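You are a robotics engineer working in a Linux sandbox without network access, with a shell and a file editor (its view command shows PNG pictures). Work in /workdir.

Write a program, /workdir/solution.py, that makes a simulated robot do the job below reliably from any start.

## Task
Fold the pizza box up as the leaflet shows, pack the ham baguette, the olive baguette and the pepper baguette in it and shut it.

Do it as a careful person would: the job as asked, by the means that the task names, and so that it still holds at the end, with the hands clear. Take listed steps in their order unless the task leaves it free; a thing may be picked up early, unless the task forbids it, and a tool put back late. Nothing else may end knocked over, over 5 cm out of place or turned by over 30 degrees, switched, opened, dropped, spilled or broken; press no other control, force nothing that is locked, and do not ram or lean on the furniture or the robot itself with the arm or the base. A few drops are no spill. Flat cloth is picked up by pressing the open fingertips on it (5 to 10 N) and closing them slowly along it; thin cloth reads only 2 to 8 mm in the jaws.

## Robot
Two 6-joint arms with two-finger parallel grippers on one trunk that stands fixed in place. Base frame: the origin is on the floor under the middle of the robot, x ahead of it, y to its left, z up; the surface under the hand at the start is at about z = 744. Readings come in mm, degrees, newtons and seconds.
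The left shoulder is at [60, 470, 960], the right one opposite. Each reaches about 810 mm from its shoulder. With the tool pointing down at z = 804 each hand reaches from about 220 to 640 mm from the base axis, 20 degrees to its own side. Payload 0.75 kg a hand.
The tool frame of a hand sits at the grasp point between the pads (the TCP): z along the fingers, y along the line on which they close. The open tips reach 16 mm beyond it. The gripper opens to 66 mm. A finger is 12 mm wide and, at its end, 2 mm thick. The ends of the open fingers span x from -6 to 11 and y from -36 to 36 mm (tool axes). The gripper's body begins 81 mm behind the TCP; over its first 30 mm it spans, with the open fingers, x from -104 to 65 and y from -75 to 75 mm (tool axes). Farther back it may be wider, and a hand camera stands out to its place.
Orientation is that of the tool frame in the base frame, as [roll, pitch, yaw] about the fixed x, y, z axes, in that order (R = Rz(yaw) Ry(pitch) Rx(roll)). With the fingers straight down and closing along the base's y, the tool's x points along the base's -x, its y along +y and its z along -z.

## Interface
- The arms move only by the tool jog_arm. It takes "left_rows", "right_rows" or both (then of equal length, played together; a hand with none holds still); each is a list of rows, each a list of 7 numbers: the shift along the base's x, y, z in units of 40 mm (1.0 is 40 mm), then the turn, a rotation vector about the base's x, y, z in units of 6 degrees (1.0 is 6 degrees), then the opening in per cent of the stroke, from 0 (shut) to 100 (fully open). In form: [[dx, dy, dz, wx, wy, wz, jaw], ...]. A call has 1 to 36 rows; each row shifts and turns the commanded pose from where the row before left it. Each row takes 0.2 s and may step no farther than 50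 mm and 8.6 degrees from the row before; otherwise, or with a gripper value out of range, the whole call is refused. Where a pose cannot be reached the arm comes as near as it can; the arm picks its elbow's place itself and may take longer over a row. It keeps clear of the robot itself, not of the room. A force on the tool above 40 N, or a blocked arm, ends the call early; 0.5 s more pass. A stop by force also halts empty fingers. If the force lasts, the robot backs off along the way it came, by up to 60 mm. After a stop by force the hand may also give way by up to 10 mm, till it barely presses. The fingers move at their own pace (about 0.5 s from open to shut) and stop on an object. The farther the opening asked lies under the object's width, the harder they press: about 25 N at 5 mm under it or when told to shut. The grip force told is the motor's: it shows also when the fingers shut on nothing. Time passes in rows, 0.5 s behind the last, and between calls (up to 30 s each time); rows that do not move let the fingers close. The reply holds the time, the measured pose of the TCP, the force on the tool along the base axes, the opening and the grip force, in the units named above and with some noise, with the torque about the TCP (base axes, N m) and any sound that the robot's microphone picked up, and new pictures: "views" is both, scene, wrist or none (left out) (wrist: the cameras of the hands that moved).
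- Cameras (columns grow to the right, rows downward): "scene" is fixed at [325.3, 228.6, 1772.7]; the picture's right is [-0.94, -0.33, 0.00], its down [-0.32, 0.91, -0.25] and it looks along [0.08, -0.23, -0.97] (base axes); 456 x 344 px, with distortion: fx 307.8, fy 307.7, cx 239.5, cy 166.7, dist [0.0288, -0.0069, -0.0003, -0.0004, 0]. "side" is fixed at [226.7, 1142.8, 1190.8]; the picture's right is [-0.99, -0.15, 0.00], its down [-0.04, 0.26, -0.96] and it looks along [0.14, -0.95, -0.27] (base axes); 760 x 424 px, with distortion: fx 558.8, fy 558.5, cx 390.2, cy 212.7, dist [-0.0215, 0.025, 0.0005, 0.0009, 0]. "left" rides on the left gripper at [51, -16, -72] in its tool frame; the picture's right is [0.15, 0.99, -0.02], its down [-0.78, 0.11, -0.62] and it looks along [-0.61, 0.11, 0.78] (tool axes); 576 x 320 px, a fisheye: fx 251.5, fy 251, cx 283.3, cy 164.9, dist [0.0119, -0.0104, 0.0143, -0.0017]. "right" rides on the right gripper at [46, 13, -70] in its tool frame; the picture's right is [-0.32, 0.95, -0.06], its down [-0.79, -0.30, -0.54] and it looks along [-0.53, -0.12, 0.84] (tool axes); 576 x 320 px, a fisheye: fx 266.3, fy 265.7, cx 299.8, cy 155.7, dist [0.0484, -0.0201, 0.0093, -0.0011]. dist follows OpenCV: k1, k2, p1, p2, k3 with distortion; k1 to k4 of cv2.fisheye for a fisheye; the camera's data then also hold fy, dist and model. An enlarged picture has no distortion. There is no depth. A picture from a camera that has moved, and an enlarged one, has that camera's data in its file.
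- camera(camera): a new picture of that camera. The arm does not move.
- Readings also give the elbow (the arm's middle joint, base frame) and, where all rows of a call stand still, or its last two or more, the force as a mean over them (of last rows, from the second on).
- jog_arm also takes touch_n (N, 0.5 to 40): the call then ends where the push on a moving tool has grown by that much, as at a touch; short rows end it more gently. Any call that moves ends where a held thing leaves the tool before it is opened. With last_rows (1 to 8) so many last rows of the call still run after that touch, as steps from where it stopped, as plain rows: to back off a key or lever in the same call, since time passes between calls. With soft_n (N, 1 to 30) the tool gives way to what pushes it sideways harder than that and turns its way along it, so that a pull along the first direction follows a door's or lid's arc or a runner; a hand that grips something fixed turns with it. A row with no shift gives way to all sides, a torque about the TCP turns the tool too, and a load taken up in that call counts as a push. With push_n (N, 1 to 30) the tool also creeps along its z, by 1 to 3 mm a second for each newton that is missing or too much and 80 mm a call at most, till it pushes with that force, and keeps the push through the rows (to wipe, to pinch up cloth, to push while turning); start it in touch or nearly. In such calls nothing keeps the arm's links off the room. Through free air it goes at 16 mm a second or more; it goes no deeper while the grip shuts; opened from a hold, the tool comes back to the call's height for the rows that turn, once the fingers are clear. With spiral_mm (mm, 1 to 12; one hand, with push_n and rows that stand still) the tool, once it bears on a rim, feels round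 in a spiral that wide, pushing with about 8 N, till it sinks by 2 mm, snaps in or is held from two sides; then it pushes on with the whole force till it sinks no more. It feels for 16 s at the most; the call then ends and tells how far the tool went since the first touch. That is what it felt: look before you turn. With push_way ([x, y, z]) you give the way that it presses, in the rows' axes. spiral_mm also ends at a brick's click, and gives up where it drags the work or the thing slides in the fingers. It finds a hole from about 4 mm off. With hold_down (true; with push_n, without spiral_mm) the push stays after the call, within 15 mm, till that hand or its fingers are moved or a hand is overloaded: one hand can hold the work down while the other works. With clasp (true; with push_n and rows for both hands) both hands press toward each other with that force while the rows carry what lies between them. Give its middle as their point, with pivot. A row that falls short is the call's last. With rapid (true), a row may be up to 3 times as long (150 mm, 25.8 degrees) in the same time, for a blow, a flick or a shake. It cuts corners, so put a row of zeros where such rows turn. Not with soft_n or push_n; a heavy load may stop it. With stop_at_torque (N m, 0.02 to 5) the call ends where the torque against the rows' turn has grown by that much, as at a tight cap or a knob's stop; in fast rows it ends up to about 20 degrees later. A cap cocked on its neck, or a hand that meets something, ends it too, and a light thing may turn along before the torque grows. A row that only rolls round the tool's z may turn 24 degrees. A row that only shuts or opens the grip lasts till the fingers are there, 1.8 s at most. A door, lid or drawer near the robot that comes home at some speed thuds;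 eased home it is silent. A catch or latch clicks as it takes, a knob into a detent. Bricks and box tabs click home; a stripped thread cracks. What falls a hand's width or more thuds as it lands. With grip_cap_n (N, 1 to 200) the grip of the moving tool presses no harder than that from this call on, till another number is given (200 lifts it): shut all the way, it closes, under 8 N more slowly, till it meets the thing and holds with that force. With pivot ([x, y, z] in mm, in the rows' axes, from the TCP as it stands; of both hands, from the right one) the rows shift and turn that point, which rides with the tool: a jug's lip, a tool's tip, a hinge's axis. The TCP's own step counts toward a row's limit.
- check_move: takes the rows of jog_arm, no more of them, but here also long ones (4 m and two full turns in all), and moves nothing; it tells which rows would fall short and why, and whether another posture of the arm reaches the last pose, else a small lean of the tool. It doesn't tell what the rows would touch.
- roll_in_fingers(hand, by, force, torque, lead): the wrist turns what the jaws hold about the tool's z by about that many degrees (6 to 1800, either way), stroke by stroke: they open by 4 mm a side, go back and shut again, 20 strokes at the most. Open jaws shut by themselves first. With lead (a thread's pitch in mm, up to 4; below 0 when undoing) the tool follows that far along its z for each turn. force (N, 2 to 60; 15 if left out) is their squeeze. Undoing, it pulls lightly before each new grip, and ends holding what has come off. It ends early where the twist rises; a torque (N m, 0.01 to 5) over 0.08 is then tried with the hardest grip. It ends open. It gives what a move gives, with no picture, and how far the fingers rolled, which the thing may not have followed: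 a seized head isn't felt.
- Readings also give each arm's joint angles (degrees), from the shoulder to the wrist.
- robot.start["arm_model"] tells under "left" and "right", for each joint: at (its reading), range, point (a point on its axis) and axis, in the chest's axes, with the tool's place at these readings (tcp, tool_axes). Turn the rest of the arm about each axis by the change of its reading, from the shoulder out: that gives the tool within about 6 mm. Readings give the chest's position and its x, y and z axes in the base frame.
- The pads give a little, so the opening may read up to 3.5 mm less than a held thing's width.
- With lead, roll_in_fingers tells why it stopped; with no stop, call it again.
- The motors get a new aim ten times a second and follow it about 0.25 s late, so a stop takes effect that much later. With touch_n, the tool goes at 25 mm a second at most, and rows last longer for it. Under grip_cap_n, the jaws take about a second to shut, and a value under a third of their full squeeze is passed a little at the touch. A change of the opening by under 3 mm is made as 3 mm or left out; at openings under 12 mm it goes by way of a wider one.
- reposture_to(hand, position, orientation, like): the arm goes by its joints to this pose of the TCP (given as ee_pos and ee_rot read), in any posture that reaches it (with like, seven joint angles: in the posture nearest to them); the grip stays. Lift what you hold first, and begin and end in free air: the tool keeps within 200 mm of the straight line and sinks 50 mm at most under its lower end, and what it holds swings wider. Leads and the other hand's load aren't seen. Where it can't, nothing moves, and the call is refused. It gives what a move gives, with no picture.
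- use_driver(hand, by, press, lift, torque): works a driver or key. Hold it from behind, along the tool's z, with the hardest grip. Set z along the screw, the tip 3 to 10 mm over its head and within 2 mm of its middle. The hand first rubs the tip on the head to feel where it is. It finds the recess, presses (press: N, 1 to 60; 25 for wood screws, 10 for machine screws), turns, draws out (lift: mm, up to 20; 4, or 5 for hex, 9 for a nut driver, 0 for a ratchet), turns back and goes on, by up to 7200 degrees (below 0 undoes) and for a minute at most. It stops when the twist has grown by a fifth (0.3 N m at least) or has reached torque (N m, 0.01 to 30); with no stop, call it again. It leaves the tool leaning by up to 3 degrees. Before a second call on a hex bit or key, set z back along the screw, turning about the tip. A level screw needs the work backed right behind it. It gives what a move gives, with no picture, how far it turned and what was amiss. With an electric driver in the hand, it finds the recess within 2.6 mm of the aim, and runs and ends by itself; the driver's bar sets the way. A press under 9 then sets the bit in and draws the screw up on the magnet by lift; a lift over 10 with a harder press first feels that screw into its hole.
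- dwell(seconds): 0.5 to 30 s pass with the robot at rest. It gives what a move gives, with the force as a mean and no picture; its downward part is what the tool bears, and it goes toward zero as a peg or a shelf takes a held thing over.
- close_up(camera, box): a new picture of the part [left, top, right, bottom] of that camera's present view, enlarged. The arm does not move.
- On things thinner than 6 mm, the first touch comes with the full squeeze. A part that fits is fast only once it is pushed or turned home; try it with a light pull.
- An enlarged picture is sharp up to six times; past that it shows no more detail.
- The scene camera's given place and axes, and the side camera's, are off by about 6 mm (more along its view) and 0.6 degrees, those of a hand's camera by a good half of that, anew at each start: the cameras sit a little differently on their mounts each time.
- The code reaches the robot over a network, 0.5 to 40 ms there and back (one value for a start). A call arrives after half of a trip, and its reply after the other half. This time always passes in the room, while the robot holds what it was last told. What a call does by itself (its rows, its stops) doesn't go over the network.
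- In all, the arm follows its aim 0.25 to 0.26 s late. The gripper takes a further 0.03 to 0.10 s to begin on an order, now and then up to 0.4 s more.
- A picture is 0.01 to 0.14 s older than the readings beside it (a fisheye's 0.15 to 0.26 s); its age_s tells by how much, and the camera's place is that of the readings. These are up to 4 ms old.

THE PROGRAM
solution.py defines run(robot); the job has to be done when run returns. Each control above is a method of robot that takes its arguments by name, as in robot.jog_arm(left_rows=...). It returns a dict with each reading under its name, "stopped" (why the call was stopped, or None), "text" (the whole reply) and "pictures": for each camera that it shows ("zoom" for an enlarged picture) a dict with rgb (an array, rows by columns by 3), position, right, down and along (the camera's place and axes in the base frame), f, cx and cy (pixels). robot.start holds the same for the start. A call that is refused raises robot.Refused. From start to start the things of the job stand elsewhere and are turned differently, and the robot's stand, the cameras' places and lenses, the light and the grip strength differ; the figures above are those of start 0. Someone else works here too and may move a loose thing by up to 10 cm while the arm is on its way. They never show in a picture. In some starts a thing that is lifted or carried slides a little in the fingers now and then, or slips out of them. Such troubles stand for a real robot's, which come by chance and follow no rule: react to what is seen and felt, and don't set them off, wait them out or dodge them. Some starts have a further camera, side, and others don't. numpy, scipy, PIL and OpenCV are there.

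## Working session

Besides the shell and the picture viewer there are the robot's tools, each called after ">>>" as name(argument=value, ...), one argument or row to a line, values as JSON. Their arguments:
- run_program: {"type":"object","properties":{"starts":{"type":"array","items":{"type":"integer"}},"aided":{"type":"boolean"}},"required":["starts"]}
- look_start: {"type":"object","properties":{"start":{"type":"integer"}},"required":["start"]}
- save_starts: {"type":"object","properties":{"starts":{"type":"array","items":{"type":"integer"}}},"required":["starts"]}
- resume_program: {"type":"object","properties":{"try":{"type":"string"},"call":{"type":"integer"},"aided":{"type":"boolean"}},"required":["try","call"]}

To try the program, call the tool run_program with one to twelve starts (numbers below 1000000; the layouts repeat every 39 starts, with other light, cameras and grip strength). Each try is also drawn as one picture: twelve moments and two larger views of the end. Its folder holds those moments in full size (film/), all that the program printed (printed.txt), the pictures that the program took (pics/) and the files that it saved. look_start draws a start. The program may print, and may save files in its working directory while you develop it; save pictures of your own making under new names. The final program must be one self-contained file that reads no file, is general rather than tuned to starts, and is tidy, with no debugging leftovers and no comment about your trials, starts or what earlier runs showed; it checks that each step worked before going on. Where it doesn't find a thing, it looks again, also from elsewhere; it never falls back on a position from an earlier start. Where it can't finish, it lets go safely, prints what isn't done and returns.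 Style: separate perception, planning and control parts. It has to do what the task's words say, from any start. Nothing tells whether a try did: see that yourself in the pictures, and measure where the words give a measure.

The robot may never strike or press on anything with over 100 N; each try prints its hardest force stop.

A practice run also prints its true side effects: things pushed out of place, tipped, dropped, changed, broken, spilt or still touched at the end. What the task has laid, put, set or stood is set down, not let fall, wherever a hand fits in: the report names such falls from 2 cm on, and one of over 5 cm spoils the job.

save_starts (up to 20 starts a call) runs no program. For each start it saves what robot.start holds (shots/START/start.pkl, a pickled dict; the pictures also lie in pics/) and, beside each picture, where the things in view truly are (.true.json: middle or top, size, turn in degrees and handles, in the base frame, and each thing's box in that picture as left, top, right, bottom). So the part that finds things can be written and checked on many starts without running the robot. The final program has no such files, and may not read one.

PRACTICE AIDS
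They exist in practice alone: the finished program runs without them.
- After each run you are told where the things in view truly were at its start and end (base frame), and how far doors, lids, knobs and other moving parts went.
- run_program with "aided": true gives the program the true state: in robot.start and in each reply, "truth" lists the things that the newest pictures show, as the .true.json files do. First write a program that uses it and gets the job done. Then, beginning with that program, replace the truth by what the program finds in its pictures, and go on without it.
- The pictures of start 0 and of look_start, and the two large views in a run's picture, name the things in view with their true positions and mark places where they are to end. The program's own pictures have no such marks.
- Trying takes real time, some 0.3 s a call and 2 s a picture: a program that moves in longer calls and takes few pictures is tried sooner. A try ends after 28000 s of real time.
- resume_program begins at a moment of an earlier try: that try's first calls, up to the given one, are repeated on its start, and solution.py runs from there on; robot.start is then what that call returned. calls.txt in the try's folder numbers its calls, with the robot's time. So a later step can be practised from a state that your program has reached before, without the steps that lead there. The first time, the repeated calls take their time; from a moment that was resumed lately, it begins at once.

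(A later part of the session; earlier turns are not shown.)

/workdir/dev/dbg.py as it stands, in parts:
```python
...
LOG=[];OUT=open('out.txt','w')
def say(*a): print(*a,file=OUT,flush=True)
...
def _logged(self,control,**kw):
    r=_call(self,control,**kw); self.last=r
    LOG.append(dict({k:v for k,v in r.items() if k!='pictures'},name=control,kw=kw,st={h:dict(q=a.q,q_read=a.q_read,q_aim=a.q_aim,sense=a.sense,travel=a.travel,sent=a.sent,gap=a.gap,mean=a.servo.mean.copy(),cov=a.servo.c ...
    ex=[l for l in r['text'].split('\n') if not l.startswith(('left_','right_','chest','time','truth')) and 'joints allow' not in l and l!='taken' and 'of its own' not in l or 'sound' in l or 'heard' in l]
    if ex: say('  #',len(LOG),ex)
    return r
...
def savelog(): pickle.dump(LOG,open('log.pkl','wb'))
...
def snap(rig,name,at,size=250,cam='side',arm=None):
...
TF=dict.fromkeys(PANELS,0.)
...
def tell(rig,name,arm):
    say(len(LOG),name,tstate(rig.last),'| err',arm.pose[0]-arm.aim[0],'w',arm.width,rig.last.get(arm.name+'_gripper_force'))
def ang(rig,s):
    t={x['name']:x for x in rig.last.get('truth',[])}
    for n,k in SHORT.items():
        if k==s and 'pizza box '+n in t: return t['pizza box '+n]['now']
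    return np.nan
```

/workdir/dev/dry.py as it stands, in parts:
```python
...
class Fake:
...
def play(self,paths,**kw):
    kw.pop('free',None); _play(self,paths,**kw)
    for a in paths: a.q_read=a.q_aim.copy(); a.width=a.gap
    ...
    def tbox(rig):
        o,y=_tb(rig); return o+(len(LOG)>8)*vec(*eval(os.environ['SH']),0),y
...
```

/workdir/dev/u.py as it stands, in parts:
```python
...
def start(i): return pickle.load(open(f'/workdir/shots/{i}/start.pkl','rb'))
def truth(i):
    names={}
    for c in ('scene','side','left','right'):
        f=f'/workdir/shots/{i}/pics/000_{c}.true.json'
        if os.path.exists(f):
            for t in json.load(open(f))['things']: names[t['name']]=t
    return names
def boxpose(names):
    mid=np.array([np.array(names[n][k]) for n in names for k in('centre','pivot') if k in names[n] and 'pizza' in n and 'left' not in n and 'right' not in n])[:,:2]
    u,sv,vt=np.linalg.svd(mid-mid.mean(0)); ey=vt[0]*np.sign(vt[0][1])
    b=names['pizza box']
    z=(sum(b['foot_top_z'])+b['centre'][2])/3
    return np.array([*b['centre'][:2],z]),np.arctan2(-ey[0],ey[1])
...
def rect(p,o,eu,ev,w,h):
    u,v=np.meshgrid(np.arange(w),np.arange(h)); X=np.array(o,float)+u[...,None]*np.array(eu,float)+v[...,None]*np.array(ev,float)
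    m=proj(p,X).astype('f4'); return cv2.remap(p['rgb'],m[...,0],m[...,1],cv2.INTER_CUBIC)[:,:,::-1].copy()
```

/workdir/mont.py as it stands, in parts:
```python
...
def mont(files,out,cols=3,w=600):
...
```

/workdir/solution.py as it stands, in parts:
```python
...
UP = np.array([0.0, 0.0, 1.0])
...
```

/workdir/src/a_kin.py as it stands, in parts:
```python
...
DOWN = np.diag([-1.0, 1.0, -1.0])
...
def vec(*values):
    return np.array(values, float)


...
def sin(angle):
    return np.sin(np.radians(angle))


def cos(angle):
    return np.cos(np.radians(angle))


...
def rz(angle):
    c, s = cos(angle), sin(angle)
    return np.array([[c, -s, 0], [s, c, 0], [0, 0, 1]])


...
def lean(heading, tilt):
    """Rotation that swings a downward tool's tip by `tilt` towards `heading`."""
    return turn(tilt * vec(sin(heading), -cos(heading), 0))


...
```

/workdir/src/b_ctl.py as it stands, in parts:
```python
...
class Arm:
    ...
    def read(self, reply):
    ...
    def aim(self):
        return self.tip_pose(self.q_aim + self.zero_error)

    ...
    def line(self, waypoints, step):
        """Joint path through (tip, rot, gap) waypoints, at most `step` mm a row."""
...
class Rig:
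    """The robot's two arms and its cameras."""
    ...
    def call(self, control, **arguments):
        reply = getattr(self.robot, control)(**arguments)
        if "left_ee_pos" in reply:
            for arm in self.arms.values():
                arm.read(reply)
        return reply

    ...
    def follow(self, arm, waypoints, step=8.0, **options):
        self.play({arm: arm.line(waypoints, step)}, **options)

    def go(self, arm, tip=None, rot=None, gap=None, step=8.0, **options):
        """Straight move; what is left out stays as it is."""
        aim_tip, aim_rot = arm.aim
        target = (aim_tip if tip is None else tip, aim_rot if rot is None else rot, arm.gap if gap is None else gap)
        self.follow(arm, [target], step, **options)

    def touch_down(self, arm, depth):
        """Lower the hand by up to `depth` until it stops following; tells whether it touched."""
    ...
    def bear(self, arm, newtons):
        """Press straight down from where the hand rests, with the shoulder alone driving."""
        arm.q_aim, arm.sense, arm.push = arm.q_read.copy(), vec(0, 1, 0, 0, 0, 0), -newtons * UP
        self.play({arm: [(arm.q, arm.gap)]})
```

View /tmp/m.png

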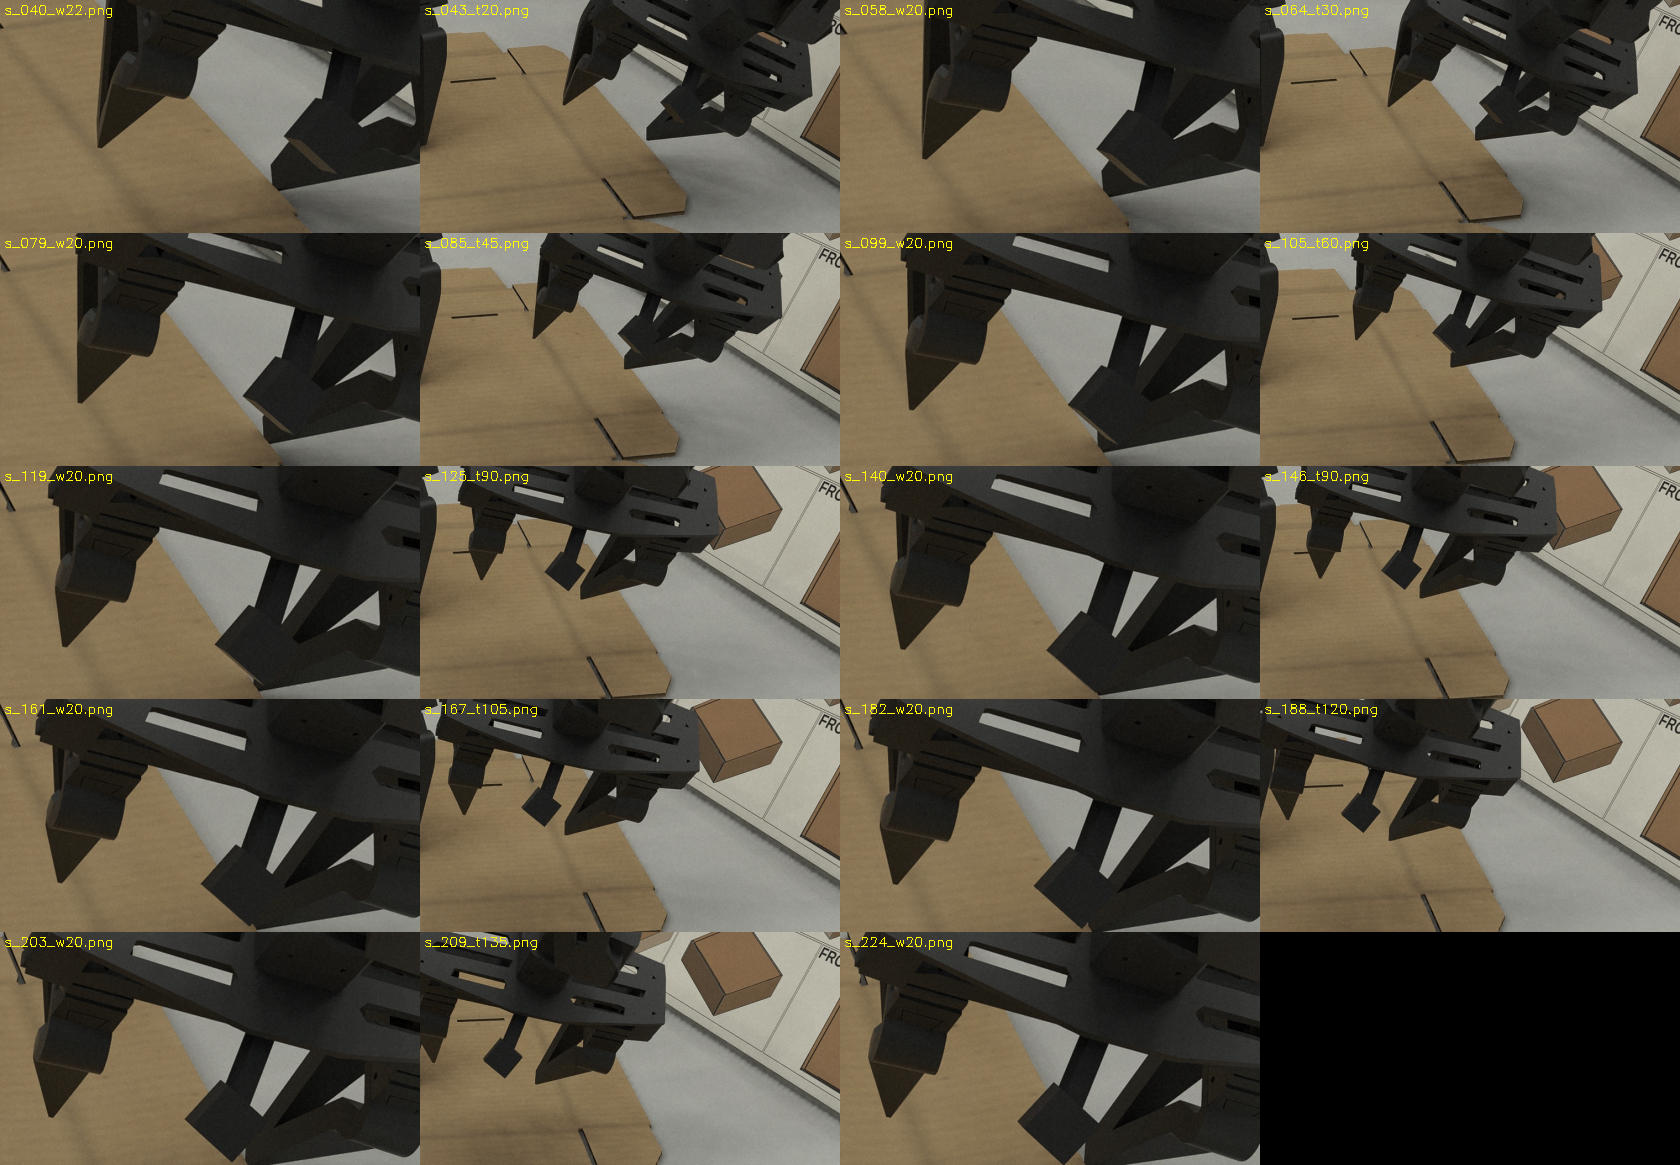

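```bash
cd /workdir && cat > dev/e7.py <<'EOF'
def run(robot):
    rig=Rig(robot); L,R=rig.left,rig.right
    R.zero_error=vec(1.97,.5,-.3,-5.24,-.8,4.6); L.zero_error=vec(-1.33,.25,-.5,4.6,.73,-.8)
    try:
        for p,pl in zip(([380,-200,900],[300,-330,850],[450,-300,900],[400,-250,820]),([380,200,900],[300,130,850],[450,150,900],[400,50,820])):
            rig.play({R:R.line([(vec(*p),rz(60)@DOWN,66)],30),L:L.line([(vec(*pl),lean(-55,20)@rz(-55)@DOWN,66)],30)},free=True)
        o,yaw=tbox(rig); B=rz(yaw); W=lambda x,y,z:o+B@vec(x,y,z)
        rig.go(L,W(10,10,20),lean(-62,25)@rz(-62)@DOWN,66,step=15,free=True)
        rig.touch_down(L,25); rig.bear(L,8); rig.go(L,L.aim[0]+vec(30,10,0),step=3); rig.bear(L,22); tell(rig,'L',L)
        at=W(-125,-40,10)
        def pose(x,z,psi,al,sg):
            Rt=B@rz(psi)@lean(180,al)@lean(-90,sg)@rz(-90)@DOWN
            return W(x,45,z)-Rt[:,1]*33-Rt[:,0]*6,Rt,66
        def both(ws,H,V,step=3):
            R.push=B@vec(-H,0,V); L.push=B@vec(H,0,-22)
            rig.play({R:R.line(ws,step),L:[(L.q_aim+L.zero_error,L.gap)]})
        for al,psi,H in((20,9,7),(20,14,11)):
            o,yaw=tbox(rig); B=rz(yaw+180)
            psi=-psi
            rig.follow(R,[pose(148,50,psi,al,0)],step=15,free=True); rig.follow(R,[pose(148,8,psi,al,0)],free=True)
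            say('corner1-corner2',B.T@(-12*R.aim[1][:,0]))
            rig.touch_down(R,15); z=R.pose[0][2]-pose(0,0,psi,al,0)[0][2]; rig.bear(R,4)
            both([pose(141,z,psi,al,0)],H,-4); tell(rig,'in',R)
            for sg,ps,x in((12,psi,140),(24,psi,139),(35,psi/2,137),(35,-1,136)):
                both([pose(x,z,ps,al,sg)],H,-2); tell(rig,sg,R)
            snap(rig,'roll',at,150)
            both([pose(135,z,-1,27,35)],2,0); tell(rig,'eased',R)
            if ang(rig,'Rs')>3: break
            both([pose(150,z+5,-1,al,35)],0,0)
        else: return
        def P(a,d):
            al=min(27,80-a); return pose(91.5+48*cos(a)+1.6*sin(a)-d*sin(al+5),z-.8+1.6+48*sin(a)-1.6*cos(a)-d*cos(al+5),-1,al,np.interp(a,[30,70],[35,20]))
        now=7
        for top in(20,30,45,60,90,90,110,130):
            o,yaw=tbox(rig); B=rz(yaw+180)
            both([P(a,np.interp(a,[7,30],[7,14])) for a in np.linspace(now,top,8)],6,4*cos(top)); tell(rig,f'top{top}',R); say('   F',R.force)
            if top in(30,60,110): snap(rig,'t',at,250)
            if ang(rig,'Rs')<3: break
            now=max(7,top-45)
            both([P(a,np.interp(a,[7,30],[7,14])) for a in np.linspace(top,now,8)],2*(now<10),0); tell(rig,f'back{now}',R)
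            if top==90: rig.call('dwell',seconds=30); say(ang(rig,'Rs'))
    finally: savelog()
EOF
./mk dev/e7.py; SH=30,10 ./dry; grep corner /tmp/dry/out.txt
```

```text
    both([pose(x,z,ps,al,sg)],H,-2); tell(rig,sg,R)
  File "/workdir/solution.py", line 470, in both
    rig.play({R:R.line(ws,step),L:[(L.q_aim+L.zero_error,L.gap)]})
  File "/workdir/solution.py", line 245, in line
    raise Trouble(f"the {self.name} hand cannot reach {np.round(to_tip)}")
Trouble: the right hand cannot reach [329. -92. 744.]
corner1-corner2 [ -1.9 -11.9  -0. ]
```

```bash
cd /workdir && sed -i 's/W(10,10,20),lean(-62,25)@rz(-62)/W(50,-10,20),lean(-75,25)@rz(-75)/; s/lean(-90,sg)/lean(90,sg)/; s/-Rt\[:,0\]\*6/+Rt[:,0]*6/; /psi=-psi/d; s/-12\*R.aim/12*R.aim/; s/W(x,45,z)/W(x,55,z)/' dev/e7.py; ./mk dev/e7.py; SH=30,10 ./dry; grep corner /tmp/dry/out.txt
```

```text
    both([P(a,np.interp(a,[7,30],[7,14])) for a in np.linspace(now,top,8)],6,4*cos(top)); tell(rig,f'top{top}',R); say('   F',R.force)
  File "/workdir/solution.py", line 470, in both
    rig.play({R:R.line(ws,step),L:[(L.q_aim+L.zero_error,L.gap)]})
  File "/workdir/solution.py", line 245, in line
    raise Trouble(f"the {self.name} hand cannot reach {np.round(to_tip)}")
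Trouble: the right hand cannot reach [ 385. -106.  750.]
corner1-corner2 [-1.9 11.9 -0. ]
```

```bash
cd /workdir && sed -i 's/-d\*cos(al+5),-1,al,/-d*cos(al+5),-1,max(al,0),/' dev/e7.py; ./mk dev/e7.py; SH=30,10 ./dry
```

```text
dry ok 41 calls
```

>>> run_program(
  starts=[12],
  aided=true,
)

```text
start 12: the program crashed; ended at 20 s after 15 calls; force stops 0; side effects: order box is still touched; picture: runs/019_start12/film.png
truly, at the start (base frame, mm): pizza box middle [404.0, -52.0, 733.0], turned -177.0 degrees; ham baguette middle [377.0, 336.0, 745.0], turned 61.0 degrees; pizza box inside top [404.0, -53.0, 734.0], turned -177.0 degrees; olive baguette middle [536.0, 302.0, 745.0], turned -81.0 degrees; pepper baguette middle [449.0, 300.0, 745.0], turned -126.0 degrees; pizza box right side middle [289.0, -58.0, 733.0], turned to 0.0 degrees (shut 90.0, open 0.0); pizza box right front ear middle [281.0, 64.0, 733.0], turned to -0.0 degrees (shut 90.0, open 0.0); pizza box right back ear middle [296.0, -178.0, 733.0], turned to 0.0 degrees (shut 90.0, open 0.0); baking tray middle [466.0, 314.0, 737.0], turned 85.0 degrees; pizza box front wall middle [397.0, 69.0, 733.0], turned to -0.0 degrees (shut 90.0, open 0.0); pizza box back wall middle [411.0, -172.0, 733.0], turned to -0.0 degrees (shut 90.0, open 0.0); pizza box wall top middle [395.0, 96.0, 733.0], turned to -0.0 degrees (shut 90.0, open 0.0); pizza box inner wall middle [394.0, 123.0, 733.0], turned to 0.0 degrees (shut 90.0, open 0.0); pizza box left side middle [519.0, -45.0, 733.0], turned to 0.0 degrees (shut 90.0, open 0.0); pizza box right lid wing middle [313.0, -297.0, 733.0], turned to 0.0 degrees (shut 90.0, open 0.0); pizza box left front ear middle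 [512.0, 78.0, 733.0], turned to -0.0 degrees (shut 90.0, open 0.0)
truly, at the end (base frame, mm): pizza box middle [424.0, -49.0, 733.0], turned -178.0 degrees; ham baguette middle [377.0, 336.0, 745.0], turned 61.0 degrees; pizza box inside top [424.0, -51.0, 734.0], turned -178.0 degrees; olive baguette middle [536.0, 302.0, 745.0], turned -81.0 degrees; pepper baguette middle [449.0, 300.0, 745.0], turned -126.0 degrees; pizza box left side middle [539.0, -46.0, 733.0], turned to 0.0 degrees (shut 90.0, open 0.0); pizza box lid middle [431.0, -286.0, 733.0], turned to -0.0 degrees (shut 90.0, open 0.0); pizza box back wall middle [427.0, -170.0, 733.0], turned to 0.0 degrees (shut 90.0, open 0.0); pizza box left back ear middle [543.0, -166.0, 733.0], turned to 0.0 degrees (shut 90.0, open 0.0); pizza box right lid wing middle [325.0, -292.0, 733.0], turned to 0.0 degrees (shut 90.0, open 0.0); pizza box front wall middle [420.0, 71.0, 733.0], turned to 0.0 degrees (shut 90.0, open 0.0); pizza box left front ear middle [535.0, 77.0, 733.0], turned to 0.0 degrees (shut 90.0, open 0.0); pizza box right back ear middle [312.0, -173.0, 733.0], turned to 0.0 degrees (shut 90.0, open 0.0); pizza box wall top middle [419.0, 99.0, 733.0], turned to -0.0 degrees (shut 90.0, open 0.0); pizza box right side middle [308.0, -53.0, 733.0], turned to 0.0 degrees (shut 90.0, open 0.0); pizza box left lid wing middle [537.0, -286.0, 733.0], turned to 0.0 degrees (shut 90.0, open 0.0)
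truly, parts that move: pizza box right side turns from 90 (shut) to 0 (open) degrees: 0 at the start, 0 to 0 on the way, 0 at the end; pizza box right front ear turns from 90 (shut) to 0 (open) degrees: -0 at the start, -0 to -0 on the way, -0 at the end; pizza box right back ear turns from 90 (shut) to 0 (open) degrees: 0 at the start, 0 to 0 on the way, 0 at the end; pizza box front wall turns from 90 (shut) to 0 (open) degrees: -0 at the start, -0 to -0 on the way, 0 at the end; pizza box back wall turns from 90 (shut) to 0 (open) degrees: -0 at the start, -0 to -0 on the way, 0 at the end; pizza box wall top turns from 90 (shut) to 0 (open) degrees: -0 at the start, -0 to -0 on the way, -0 at the end; pizza box inner wall turns from 90 (shut) to 0 (open) degrees: 0 at the start, 0 to 0 on the way, 0 at the end; pizza box left side turns from 90 (shut) to 0 (open) degrees: 0 at the start, 0 to 0 on the way, 0 at the end
Traceback (most recent call last):
  File "solution.py", line 463, in run
    rig.touch_down(L,25); rig.bear(L,8); rig.go(L,L.aim[0]+vec(30,10,0),step=3); rig.bear(L,22); tell(rig,'L',L)
                                                                                 ~~~~~~~~^^^^^^
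  File "solution.py", line 329, in bear
    self.play({arm: [(arm.q, arm.gap)]})
    ~~~~~~~~~^^^^^^^^^^^^^^^^^^^^^^^^^^^
  File "solution.py", line 299, in play
    raise Trouble(f"a move was stopped: {reply['stopped'] or 'out of reach'}")
<run_path>.Trouble: a move was stopped: out of reach
```

```bash
cd /workdir && ./last 4 420
```

```text
runs/019_start12
 # 15 ['left hand out of reach, approached as far as the arm can: row 1 (row 1: joint 2 at its end (1 is at the shoulder); short by 22 mm and 2 degrees)']
    self.play({arm: [(arm.q, arm.gap)]})
    ~~~~~~~~~^^^^^^^^^^^^^^^^^^^^^^^^^^^
  File "solution.py", line 299, in play
    raise Trouble(f"a move was stopped: {reply['stopped'] or 'out of reach'}")
<run_path>.Trouble: a move was stopped: out of reachls: cannot access 'runs/019_start12/s_**.png': No such file or directory
Traceback (most recent call last):
  File "/workdir/mont.py", line 14, in <module>
    mont(sys.argv[4:],sys.argv[1],int(sys.argv[2]),int(sys.argv[3]))
    ~~~~^^^^^^^^^^^^^^^^^^^^^^^^^^^^^^^^^^^^^^^^^^^^^^^^^^^^^^^^^^^^
  File "/workdir/mont.py", line 9, in mont
    h=max(i.shape[0] for i in ims)
ValueError: max() iterable argument is empty
```

View /tmp/m.png

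```text
The path /tmp/m.png does not exist. Please provide a valid path.
```

```bash
cd /workdir && sed -i 's/W(50,-10,20),lean(-75,25)@rz(-75)/W(35,20,20),lean(-75,28)@rz(-75)/; s/vec(30,10,0)/vec(25,45,0)/; s/W(x,55,z)/W(x,50,z)/' dev/e7.py; ./mk dev/e7.py; SH=20,40 ./dry
```

```text
dry ok 41 calls
```

>>> run_program(
  starts=[12],
  aided=true,
)

```text
start 12: the program ran to its end; ended at 174 s after 66 calls; force stops 0; side effects: order box is still touched; order box right side is still touched; picture: runs/020_start12/film.png
truly, at the start (base frame, mm): pizza box middle [404.0, -52.0, 733.0], turned -177.0 degrees; ham baguette middle [377.0, 336.0, 745.0], turned 61.0 degrees; pizza box inside top [404.0, -53.0, 734.0], turned -177.0 degrees; olive baguette middle [536.0, 302.0, 745.0], turned -81.0 degrees; pepper baguette middle [449.0, 300.0, 745.0], turned -126.0 degrees; pizza box right side middle [289.0, -58.0, 733.0], turned to 0.0 degrees (shut 90.0, open 0.0); pizza box right front ear middle [281.0, 64.0, 733.0], turned to -0.0 degrees (shut 90.0, open 0.0); pizza box right back ear middle [296.0, -178.0, 733.0], turned to 0.0 degrees (shut 90.0, open 0.0); baking tray middle [466.0, 314.0, 737.0], turned 85.0 degrees; pizza box front wall middle [397.0, 69.0, 733.0], turned to -0.0 degrees (shut 90.0, open 0.0); pizza box back wall middle [411.0, -172.0, 733.0], turned to -0.0 degrees (shut 90.0, open 0.0); pizza box wall top middle [395.0, 96.0, 733.0], turned to -0.0 degrees (shut 90.0, open 0.0); pizza box inner wall middle [394.0, 123.0, 733.0], turned to 0.0 degrees (shut 90.0, open 0.0); pizza box left side middle [519.0, -45.0, 733.0], turned to 0.0 degrees (shut 90.0, open 0.0); pizza box right lid wing middle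 [313.0, -297.0, 733.0], turned to 0.0 degrees (shut 90.0, open 0.0); pizza box left front ear middle [512.0, 78.0, 733.0], turned to -0.0 degrees (shut 90.0, open 0.0)
truly, at the end (base frame, mm): pizza box middle [424.0, -28.0, 733.0], turned -175.0 degrees; ham baguette middle [377.0, 336.0, 745.0], turned 61.0 degrees; pizza box inside top [425.0, -30.0, 734.0], turned -175.0 degrees; olive baguette middle [536.0, 302.0, 745.0], turned -81.0 degrees; pepper baguette middle [449.0, 300.0, 745.0], turned -126.0 degrees; pizza box right side middle [330.0, -36.0, 757.0], turned to 81.7 degrees (shut 90.0, open 0.0); pizza box right back ear middle [340.0, -156.0, 756.0], turned to 0.0 degrees (shut 90.0, open 0.0); pizza box left side middle [540.0, -19.0, 733.0], turned to 0.0 degrees (shut 90.0, open 0.0); pizza box front wall middle [414.0, 92.0, 733.0], turned to 0.0 degrees (shut 90.0, open 0.0); pizza box back wall middle [434.0, -149.0, 733.0], turned to 0.0 degrees (shut 90.0, open 0.0); pizza box left front ear middle [529.0, 103.0, 733.0], turned to 0.0 degrees (shut 90.0, open 0.0); pizza box wall top middle [412.0, 119.0, 733.0], turned to -0.0 degrees (shut 90.0, open 0.0); pizza box inner wall middle [410.0, 146.0, 733.0], turned to -0.0 degrees (shut 90.0, open 0.0); pizza box right front ear middle [320.0, 86.0, 756.0], turned to -0.0 degrees (shut 90.0, open 0.0); pizza box left back ear middle [549.0, -138.0, 733.0], turned to 0.0 degrees (shut 90.0, open 0.0); pizza box right lid wing middle [339.0, -276.0, 733.0], turned to 0.0 degrees (shut 90.0, open 0.0)
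truly, parts that move: pizza box right side turns from 90 (shut) to 0 (open) degrees: 0 at the start, 0 to 118.9 on the way, 81.7 at the end; pizza box right front ear turns from 90 (shut) to 0 (open) degrees: -0 at the start, -0 to -0 on the way, -0 at the end; pizza box right back ear turns from 90 (shut) to 0 (open) degrees: 0 at the start, 0 to 0 on the way, 0 at the end; pizza box front wall turns from 90 (shut) to 0 (open) degrees: -0 at the start, -0 to -0 on the way, 0 at the end; pizza box back wall turns from 90 (shut) to 0 (open) degrees: -0 at the start, -0 to -0 on the way, 0 at the end; pizza box wall top turns from 90 (shut) to 0 (open) degrees: -0 at the start, -0 to -0 on the way, -0 at the end; pizza box inner wall turns from 90 (shut) to 0 (open) degrees: 0 at the start, 0 to 0 on the way, -0 at the end; pizza box left side turns from 90 (shut) to 0 (open) degrees: 0 at the start, 0 to 0 on the way, 0 at the end
```

```bash
cd /workdir && ./last 4 420
```

```text
runs/020_start12
15 L box 419,-26,2 | err [-0.1 0.6 -0.9] w 66 0.1
corner1-corner2 [-1.9 11.9 -0. ]
24 in box 419,-26,2 | err [-1.9 0.9 0.1] w 66 0.1
25 12 box 419,-27,3 Rs=2.1 | err [ 1.4 -0.6 -0.5] w 66 0.1
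26 24 box 419,-27,3 Rs=1.3 | err [ 1.2 -0.7 -1.2] w 66 0.0
27 35 box 419,-27,3 Rs=1.4 | err [-0.3 -1.5 -1.9] w 66 0.2
28 35 box 419,-27,3 Rs=1.4 | err [-0.8 -1.5 -1.8] w 66 0.1
29 roll box 419,-27,3 Rs=1.4
30 eased box 419,-27,3 Rs=1.8 | err [-1.7 -0.9 -1.4] w 66 0.1
corner1-corner2 [-2.9 11.6 0. ]
39 in box 419,-27,3 Rs=1.3 | err [ 0.2 -1.5 -0.4] w 66 0.2
40 12 box 419,-27,3 Rs=4 | err [ 0.4 -1.7 -0.8] w 66 0.3
41 24 box 419,-27,3 Rs=6.8 | err [ 0.6 -2.4 -1.2] w 66 0.1
42 35 box 419,-27,3 Rs=8.7 | err [ 1.3 -3. -2. ] w 66 0.5
43 35 box 419,-27,3 Rs=8.6 | err [ 1.6 -3. -2.3] w 66 0.5
44 roll box 419,-27,3 Rs=8.6
45 eased box 419,-27,3 Rs=6.1 | err [-0.2 -0.7 -1.5] w 66 0.0
46 top20 box 420,-27,3 Rs=10.2 | err [-2.3 -1.2 -4.4] w 66 0.4
 F [-6.2 -4.1 -9.9]
47 back7 box 420,-27,3 Rs=4.4 | err [ 0.4 -1. -0.8] w 66 0.0
48 top30 box 420,-27,3 Rs=13.2 | err [-7.2 -0.9 -6.1] w 66 0.2
 F [-12. -5.6 -9.6]
49 t box 420,-27,3 Rs=13.2
50 back7 box 420,-27,3 Rs=3.8 | err [ 0.4 -0.1 -0.7] w 66 0.1
51 top45 box 423,-27,4 Rs=23.8 | err [-8.8 -0.9 -7.5] w 66 0.3
 F [-4.2 15.1 -8.5]
52 back7 box 423,-27,4 Rs=9.3 | err [ 1.1 0. -0.6] w 66 0.1
53 top60 box 424,-28,4 Rs=56.1 | err [-2. 2.2 -0.5] w 66 0.2
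 F [-4.6 0.9 -5.4]
54 t box 424,-28,4 Rs=56.2
55 back15 box 424,-28,4 Rs=26 | err [-0.1 -0.1 -1.6] w 66 0.0
56 top90 box 425,-28,5 Rs=83.9 | err [-1.4 1.1 -1.3] w 66 0.4
 F [-16.4 -14.6 0.6]
57 back45 box 425,-28,5 Rs=42.4 | err [-0.9 0.4 -2.1] w 66 0.1
42.4
59 top90 box 424,-28,5 Rs=86 | err [-0.4 0.4 -1.7] w 66 0.1
 F [-16.7 -14.5 0.4]
60 back45 box 424,-28,5 Rs=44.6 | err [ 0.1 0.6 -1.4] w 66 0.1
44.4
62 top110 box 424,-28,5 Rs=102 | err [-2. 0.3 -1.8] w 66 0.1
 F [-18.7 -17.7 2.6]
63 t box 424,-28,5 Rs=102
64 back65 box 424,-28,5 Rs=63.5 | err [-0.3 0.8 -2.2] w 66 0.2
65 top130 box 424,-28,5 Rs=119 | err [-2.2 3.7 2.1] w 66 0.5
 F [-17.8 -14.6 7. ]
66 back85 box 424,-28,5 Rs=81.7 | err [-1.3 1.9 -0.8] w 66 0.1
```

View /tmp/m.png

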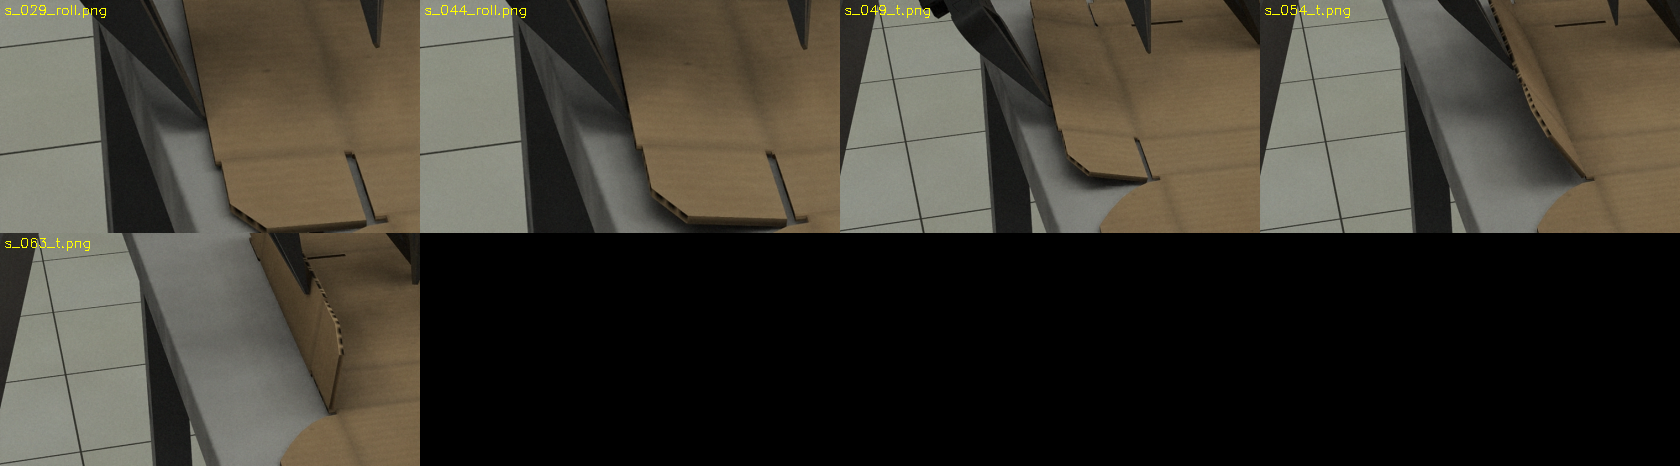

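```bash
cd /workdir && tail -3 runs/020_start12/calls.txt | cut -c1-200; cat > dev/res.py <<'EOF'
# emits the state of run RUN after call N as source, for resume_program
import sys,pickle,glob,base64,zlib
run,n=sys.argv[1].split(':'); d=glob.glob(f'/workdir/runs/{run}*')[0]; L=pickle.load(open(d+'/log.pkl','rb')); e=L[int(n)-1]
s=pickle.load(open(f"/workdir/shots/{int(d.split('start')[1].split('_')[0])%39}/start.pkl",'rb'))
print("RESUME=pickle.loads(__import__('zlib').decompress(__import__('base64').b64decode(%r)))"%base64.b64encode(zlib.compress(pickle.dumps(dict(n=int(n),st=e['st'],extra=e.get('extra'),TF=e.get('TF',{}),arm_model=s['arm_model'],cams={k:dict(v,rgb=v['rgb']*0) for k,v in s['pictures'].items() if k in('scene','side')})))))
EOF
cat > mk <<'EOF'
#!/bin/bash
cd /workdir; cat src/[a-y]_*.py dev/dbg.py > solution.py
[ -n "$RES" ] && python3 dev/res.py $RES >> solution.py
cat "$@" >> solution.py; python3 -m py_compile solution.py
EOF
cat >> dev/dbg.py <<'EOF'
RESUME=None
_init=Rig.__init__
def _resumed(self,robot):
    self.last=robot.start
    if RESUME is None: return _init(self,robot)
    robot.start.setdefault('arm_model',RESUME['arm_model']); _init(self,robot); LOG.extend([None]*RESUME['n']); TF.update(RESUME['TF']); self._c=RESUME['cams']
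    for h,a in self.arms.items():
        s=RESUME['st'][h]; a.q_aim,a.sense,a.sent,a.gap,a.servo.mean,a.servo.cov,a.zero_error=[s[k] for k in('q_aim','sense','sent','gap','mean','cov','zero')]; a.push=s.get('push',np.zeros(3))
Rig.__init__=_resumed
EOF
sed -i 's/zero=a.zero_error,/zero=a.zero_error,push=a.push.copy(),/; s/name=control,kw=kw,/name=control,kw=kw,TF=dict(TF),/' dev/dbg.py
cat > dev/e8.py <<'EOF'
def run(robot):
    rig=Rig(robot); L,R=rig.left,rig.right
    try:
        o,yaw=tbox(rig); B=rz(yaw+180); W=lambda x,y,z:o+B@vec(x,y,z); at=W(100,40,20)
        def pose(x,z): 
            Rt=B@lean(180,5)@lean(90,10)@rz(-90)@DOWN
            return W(x,60,z)-Rt[:,1]*33+Rt[:,0]*6,Rt,66
        R.push[:]=0; L.push=-22*UP
        rig.follow(R,[pose(140,40)],step=4); tell(rig,'free',R)
        rig.call('dwell',seconds=30); tell(rig,'30s',R)
        Rt=B@lean(-90,15)@rz(-90)@DOWN
        P=lambda a,r=34:(W(91.5+r*cos(a)+3*sin(a),60,2+r*sin(a)-3*cos(a)),Rt,0)
        for top in(120,135,150,165,178):
            a0=ang(rig,'Rs')-25
            rig.follow(R,[(W(145,60,50),Rt,0),P(a0,55)]+[P(a) for a in np.linspace(a0,top,14)],step=6); tell(rig,top,R); say('   F',R.force)
            if top==150: rig.call('dwell',seconds=20)
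            if top>140: snap(rig,'t',at,250)
            rig.follow(R,[P(a) for a in np.linspace(top,70,12)]+[(W(145,60,50),Rt,0)],step=6); tell(rig,'free',R)
            rig.call('dwell',seconds=30); tell(rig,'30s',R)
        for i in range(4): rig.call('dwell',seconds=30); tell(rig,'30s',R)
    finally: savelog()
EOF
RES=020:66 ./mk dev/e8.py
```

```text
64 166.8 s jog_arm
65 170.8 s jog_arm
66 174.4 s jog_arm
```

>>> resume_program(
  try="020_start12",
  call=66,
  aided=true,
)

```text
start 12: the program crashed; ended at 395 s after 18 calls; force stops 1, the hardest at 40 N; side effects: order box is still touched; order box right side is still touched; picture: runs/021_start12/film.png
truly, at the start (base frame, mm): pizza box middle [404.0, -52.0, 733.0], turned -177.0 degrees; ham baguette middle [377.0, 336.0, 745.0], turned 61.0 degrees; pizza box inside top [404.0, -53.0, 734.0], turned -177.0 degrees; olive baguette middle [536.0, 302.0, 745.0], turned -81.0 degrees; pepper baguette middle [449.0, 300.0, 745.0], turned -126.0 degrees; pizza box right side middle [289.0, -58.0, 733.0], turned to 0.0 degrees (shut 90.0, open 0.0); pizza box right front ear middle [281.0, 64.0, 733.0], turned to -0.0 degrees (shut 90.0, open 0.0); pizza box right back ear middle [296.0, -178.0, 733.0], turned to 0.0 degrees (shut 90.0, open 0.0); baking tray middle [466.0, 314.0, 737.0], turned 85.0 degrees; pizza box front wall middle [397.0, 69.0, 733.0], turned to -0.0 degrees (shut 90.0, open 0.0); pizza box back wall middle [411.0, -172.0, 733.0], turned to -0.0 degrees (shut 90.0, open 0.0); pizza box wall top middle [395.0, 96.0, 733.0], turned to -0.0 degrees (shut 90.0, open 0.0); pizza box inner wall middle [394.0, 123.0, 733.0], turned to 0.0 degrees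 (shut 90.0, open 0.0); pizza box left side middle [519.0, -45.0, 733.0], turned to 0.0 degrees (shut 90.0, open 0.0); pizza box right lid wing middle [313.0, -297.0, 733.0], turned to 0.0 degrees (shut 90.0, open 0.0); pizza box left front ear middle [512.0, 78.0, 733.0], turned to -0.0 degrees (shut 90.0, open 0.0)
truly, at the end (base frame, mm): pizza box middle [428.0, -26.0, 733.0], turned -175.0 degrees; ham baguette middle [377.0, 336.0, 745.0], turned 61.0 degrees; pizza box inside top [428.0, -28.0, 734.0], turned -175.0 degrees; olive baguette middle [536.0, 302.0, 745.0], turned -81.0 degrees; pepper baguette middle [449.0, 300.0, 745.0], turned -126.0 degrees; pizza box right back ear middle [359.0, -148.0, 758.0], turned to -34.8 degrees (shut 90.0, open 0.0); pizza box right side middle [357.0, -32.0, 745.0], turned to 148.0 degrees (shut 90.0, open 0.0); pizza box left side middle [543.0, -15.0, 733.0], turned to 0.0 degrees (shut 90.0, open 0.0); pizza box front wall middle [417.0, 94.0, 733.0], turned to 0.1 degrees (shut 90.0, open 0.0); pizza box back wall middle [439.0, -146.0, 733.0], turned to 0.2 degrees (shut 90.0, open 0.0); pizza box left front ear middle [532.0, 107.0, 733.0], turned to 0.0 degrees (shut 90.0, open 0.0); pizza box wall top middle [414.0, 122.0, 733.0], turned to -0.0 degrees (shut 90.0, open 0.0); pizza box inner wall middle [412.0, 149.0, 733.0], turned to -0.0 degrees (shut 90.0, open 0.0); pizza box right front ear middle [337.0, 84.0, 759.0], turned to -34.8 degrees (shut 90.0, open 0.0); pizza box left back ear middle [554.0, -135.0, 733.0], turned to 0.1 degrees (shut 90.0, open 0.0); pizza box right lid wing middle [344.0, -274.0, 733.0], turned to 0.0 degrees (shut 90.0, open 0.0)
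truly, parts that move: pizza box right side turns from 90 (shut) to 0 (open) degrees: 0 at the start, 0 to 148 on the way, 148 at the end; pizza box right front ear turns from 90 (shut) to 0 (open) degrees: -0 at the start, -34.9 to -0 on the way, -34.8 at the end; pizza box right back ear turns from 90 (shut) to 0 (open) degrees: 0 at the start, -34.8 to 0 on the way, -34.8 at the end; pizza box front wall turns from 90 (shut) to 0 (open) degrees: -0 at the start, -0 to 0.1 on the way, 0.1 at the end; pizza box back wall turns from 90 (shut) to 0 (open) degrees: -0 at the start, -0 to 0.2 on the way, 0.2 at the end; pizza box wall top turns from 90 (shut) to 0 (open) degrees: -0 at the start, -0 to -0 on the way, -0 at the end; pizza box inner wall turns from 90 (shut) to 0 (open) degrees: 0 at the start, 0 to 0 on the way, -0 at the end; pizza box left side turns from 90 (shut) to 0 (open) degrees: 0 at the start, 0 to 0 on the way, 0 at the end
Traceback (most recent call last):
  File "solution.py", line 479, in run
    rig.follow(R,[(W(145,60,50),Rt,0),P(a0,55)]+[P(a) for a in np.linspace(a0,top,14)],step=6); tell(rig,top,R); say('   F',R.force)
    ~~~~~~~~~~^^^^^^^^^^^^^^^^^^^^^^^^^^^^^^^^^^^^^^^^^^^^^^^^^^^^^^^^^^^^^^^^^^^^^^^^^^^^^^^^
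  File "solution.py", line 308, in follow
    self.play({arm: arm.line(waypoints, step)}, **options)
    ~~~~~~~~~^^^^^^^^^^^^^^^^^^^^^^^^^^^^^^^^^^^^^^^^^^^^^
  File "solution.py", line 299, in play
    raise Trouble(f"a move was stopped: {reply['stopped'] or 'out of reach'}")
<run_path>.Trouble: a move was stopped: stopped in row 23 (right hand): the force on the tool passed its limit at 40 N (the readings are from after the stop); the commanded pose is now the measured one
```

```bash
cd /workdir && ./last 4 420
```

```text
runs/021_start12
67 free box 424,-28,5 Rs=61 | err [ 1.3 1. -0.9] w 66 0.1
68 30s box 424,-28,5 Rs=61 | err [ 1.4 0.9 -0.8] w 66 0.0
69 120 box 424,-28,5 Rs=113 | err [-3.9 0.5 -3. ] w 0 25.3
 F [-14.1 -9.6 3.3]
70 free box 424,-28,5 Rs=62.2 | err [ 2.1 1.3 -1.4] w 0 26.1
71 30s box 424,-28,5 Rs=62.1 | err [ 1.4 0.9 -1.3] w 0 25.9
72 135 box 424,-28,5 Rs=129 | err [-4.5 2.1 -1.9] w 0 25.9
 F [-15.4 -10.2 4.4]
73 free box 424,-28,5 Rs=67.7 | err [ 2.5 1.2 -1.6] w 0 26.7
74 30s box 424,-28,5 Rs=67.7 | err [ 2. 1.7 -1.7] w 0 25.5
75 150 box 424,-28,5 Rs=139 Rfe=-6.7 Rbe=-6.7 | err [-5.4 4.6 2.4] w 0 25.4
 F [-17.8 -12.7 15.3]
77 t box 425,-28,5 Rs=142 Rfe=-16.4 Rbe=-16.3
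78 free box 425,-28,5 Rs=84.6 Rfe=-5.4 Rbe=-5.4 | err [ 2.8 1.4 -1.3] w 0 25.9
79 30s box 425,-28,5 Rs=84.6 Rfe=-5.4 Rbe=-5.4 | err [ 2.3 1.7 -1.3] w 0 26.2
80 165 box 426,-27,5 Rs=146 Rfe=-24 Rbe=-24 | err [-4.6 3.3 7.2] w 0 25.8
 F [-20.3 -18.3 23.3]
81 t box 426,-27,5 Rs=146 Rfe=-24.9 Rbe=-24.9
82 free box 426,-27,5 Rs=86 Rfe=-13.6 Rbe=-13.6 | err [ 3. 1.1 -1.5] w 0 25.7
83 30s box 426,-27,5 Rs=86 Rfe=-13.5 Rbe=-13.6 | err [ 2.2 1.3 -1.4] w 0 25.8
 # 84 ['stops so far: 1, the hardest at 40 N', 'stopped in row 23 (right hand): the force on the tool passed its limit at 40 N (the readings are from after the stop); the commanded pose is now the measured one']
    self.play({arm: arm.line(waypoints, step)}, **options)
    ~~~~~~~~~^^^^^^^^^^^^^^^^^^^^^^^^^^^^^^^^^^^^^^^^^^^^^
  File "solution.py", line 299, in play
    raise Trouble(f"a move was stopped: {reply['stopped'] or 'out of reach'}")
<run_path>.Trouble: a move was stopped: stopped in row 23 (right hand): the force on the tool passed its limit at 40 N (the readings are from after the stop); the commanded pose is now the measured one
```

```bash
cd /workdir && python3 - <<'EOF'
s=open('dev/e8.py').read()
a=s.index("        for top in(120"); b=s.index("    finally")
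s=s[:a]+'''        for top,T in((136,0),(136,4),(136,10),(136,30),(136,90),(136,240)):
            a0=ang(rig,'Rs')-25
            rig.follow(R,[(W(145,60,50),Rt,0),P(a0,55)]+[P(a) for a in np.linspace(a0,top,14)],step=6); a1=ang(rig,'Rs')
            for i in range(0,T,30): rig.call('dwell',seconds=min(T,30))
            a2=ang(rig,'Rs')
            rig.follow(R,[P(a) for a in np.linspace(top,70,12)]+[(W(145,60,50),Rt,0)],step=6); say(T,a1,a2,ang(rig,'Rs'))
        for i in range(4): rig.call('dwell',seconds=30); say(ang(rig,'Rs'))
'''+s[b:]
s=s.replace("        rig.call('dwell',seconds=30); tell(rig,'30s',R)\n","")
open('dev/e8.py','w').write(s)
EOF
RES=020:66 ./mk dev/e8.py
```

```text
(no output)
```

>>> resume_program(
  try="020_start12",
  call=66,
  aided=true,
)

```text
start 12: the program ran to its end; ended at 739 s after 31 calls; force stops 0; side effects: order box is still touched; picture: runs/022_start12/film.png
truly, at the start (base frame, mm): pizza box middle [404.0, -52.0, 733.0], turned -177.0 degrees; ham baguette middle [377.0, 336.0, 745.0], turned 61.0 degrees; pizza box inside top [404.0, -53.0, 734.0], turned -177.0 degrees; olive baguette middle [536.0, 302.0, 745.0], turned -81.0 degrees; pepper baguette middle [449.0, 300.0, 745.0], turned -126.0 degrees; pizza box right side middle [289.0, -58.0, 733.0], turned to 0.0 degrees (shut 90.0, open 0.0); pizza box right front ear middle [281.0, 64.0, 733.0], turned to -0.0 degrees (shut 90.0, open 0.0); pizza box right back ear middle [296.0, -178.0, 733.0], turned to 0.0 degrees (shut 90.0, open 0.0); baking tray middle [466.0, 314.0, 737.0], turned 85.0 degrees; pizza box front wall middle [397.0, 69.0, 733.0], turned to -0.0 degrees (shut 90.0, open 0.0); pizza box back wall middle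 [411.0, -172.0, 733.0], turned to -0.0 degrees (shut 90.0, open 0.0); pizza box wall top middle [395.0, 96.0, 733.0], turned to -0.0 degrees (shut 90.0, open 0.0); pizza box inner wall middle [394.0, 123.0, 733.0], turned to 0.0 degrees (shut 90.0, open 0.0); pizza box left side middle [519.0, -45.0, 733.0], turned to 0.0 degrees (shut 90.0, open 0.0); pizza box right lid wing middle [313.0, -297.0, 733.0], turned to 0.0 degrees (shut 90.0, open 0.0); pizza box left front ear middle [512.0, 78.0, 733.0], turned to -0.0 degrees (shut 90.0, open 0.0)
truly, at the end (base frame, mm): pizza box middle [426.0, -28.0, 733.0], turned -174.0 degrees; ham baguette middle [377.0, 336.0, 745.0], turned 61.0 degrees; pizza box inside top [426.0, -30.0, 734.0], turned -174.0 degrees; olive baguette middle [536.0, 302.0, 745.0], turned -81.0 degrees; pepper baguette middle [449.0, 300.0, 745.0], turned -126.0 degrees; pizza box left side middle [541.0, -17.0, 733.0], turned to 0.0 degrees (shut 90.0, open 0.0); pizza box right side middle [330.0, -37.0, 756.0], turned to 79.0 degrees (shut 90.0, open 0.0); pizza box right back ear middle [342.0, -157.0, 756.0], turned to 0.0 degrees (shut 90.0, open 0.0); pizza box front wall middle [414.0, 92.0, 733.0], turned to 0.0 degrees (shut 90.0, open 0.0); pizza box left front ear middle [529.0, 105.0, 733.0], turned to 0.0 degrees (shut 90.0, open 0.0); pizza box wall top middle [411.0, 120.0, 733.0], turned to -0.0 degrees (shut 90.0, open 0.0); pizza box inner wall middle [409.0, 146.0, 733.0], turned to 0.0 degrees (shut 90.0, open 0.0); pizza box right front ear middle [318.0, 84.0, 756.0], turned to 0.0 degrees (shut 90.0, open 0.0); pizza box back wall middle [438.0, -148.0, 733.0], turned to 0.0 degrees (shut 90.0, open 0.0); pizza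 box left back ear middle [553.0, -136.0, 733.0], turned to 0.0 degrees (shut 90.0, open 0.0); pizza box right lid wing middle [344.0, -277.0, 733.0], turned to -0.0 degrees (shut 90.0, open 0.0)
truly, parts that move: pizza box right side turns from 90 (shut) to 0 (open) degrees: 0 at the start, 0 to 132.9 on the way, 79 at the end; pizza box right front ear turns from 90 (shut) to 0 (open) degrees: -0 at the start, -0 to -0 on the way, 0 at the end; pizza box right back ear turns from 90 (shut) to 0 (open) degrees: 0 at the start, 0 to 0 on the way, 0 at the end; pizza box front wall turns from 90 (shut) to 0 (open) degrees: -0 at the start, -0 to -0 on the way, 0 at the end; pizza box back wall turns from 90 (shut) to 0 (open) degrees: -0 at the start, -0 to -0 on the way, 0 at the end; pizza box wall top turns from 90 (shut) to 0 (open) degrees: -0 at the start, -0 to -0 on the way, -0 at the end; pizza box inner wall turns from 90 (shut) to 0 (open) degrees: 0 at the start, 0 to 0 on the way, 0 at the end; pizza box left side turns from 90 (shut) to 0 (open) degrees: 0 at the start, 0 to 0 on the way, 0 at the end
```

```bash
cd /workdir; ./last 4 420 2>&1 | head -14
```

```text
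runs/022_start12
67 free box 424,-28,5 Rs=61 | err [ 1.1 0.4 -1.1] w 66 0.1
0 130.2 130.2 67.1
4 130.6 130.6 75.9
10 131.3 131.7 78.2
30 131.5 131.8 78.3
90 132.3 132.9 79.0
240 131.2 132.1 79.0
79.0
79.0
79.0
79.0
ls: cannot access 'runs/022_start12/s_**.png': No such file or directory
Traceback (most recent call last):
```

```bash
cd /workdir && cat > dev/top.py <<'EOF'
from dev.u import *
ims=[]
for i in range(39):
    s=start(i); t=truth(i); o,a=boxpose(t); p=s['pictures']['scene']; k=5
    im=rect(p,[900,650,o[2]],[0,-k,0],[-k,0,0],280,170); im=np.clip(im*(170/np.percentile(im,90)),0,255).astype('u1')
    P=lambda x,y:(int((650-y)/k),int((900-x)/k))
    for x in(200,300,400,500): cv2.line(im,P(x,650),P(x,620),(0,0,255)); cv2.line(im,P(x,10),P(x,-10),(0,0,255))
    if 'leaflet' in t:
        l=t['leaflet']; c=np.array(l['centre'][:2]); y=np.radians(l['yaw']); R=np.array([[np.cos(y),-np.sin(y)],[np.sin(y),np.cos(y)]])
        cv2.polylines(im,[np.array([P(*(c+R@(np.array(l['size'][:2])*q/2))) for q in((1,1),(1,-1),(-1,-1),(-1,1))])],True,(255,0,0))
    cv2.putText(im,str(i),(4,16),0,.55,(0,255,255),2); ims.append(im)
mont(ims,'/tmp/m.png',7,280)
EOF
./py dev/top.py
```

```text
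(no output)
```

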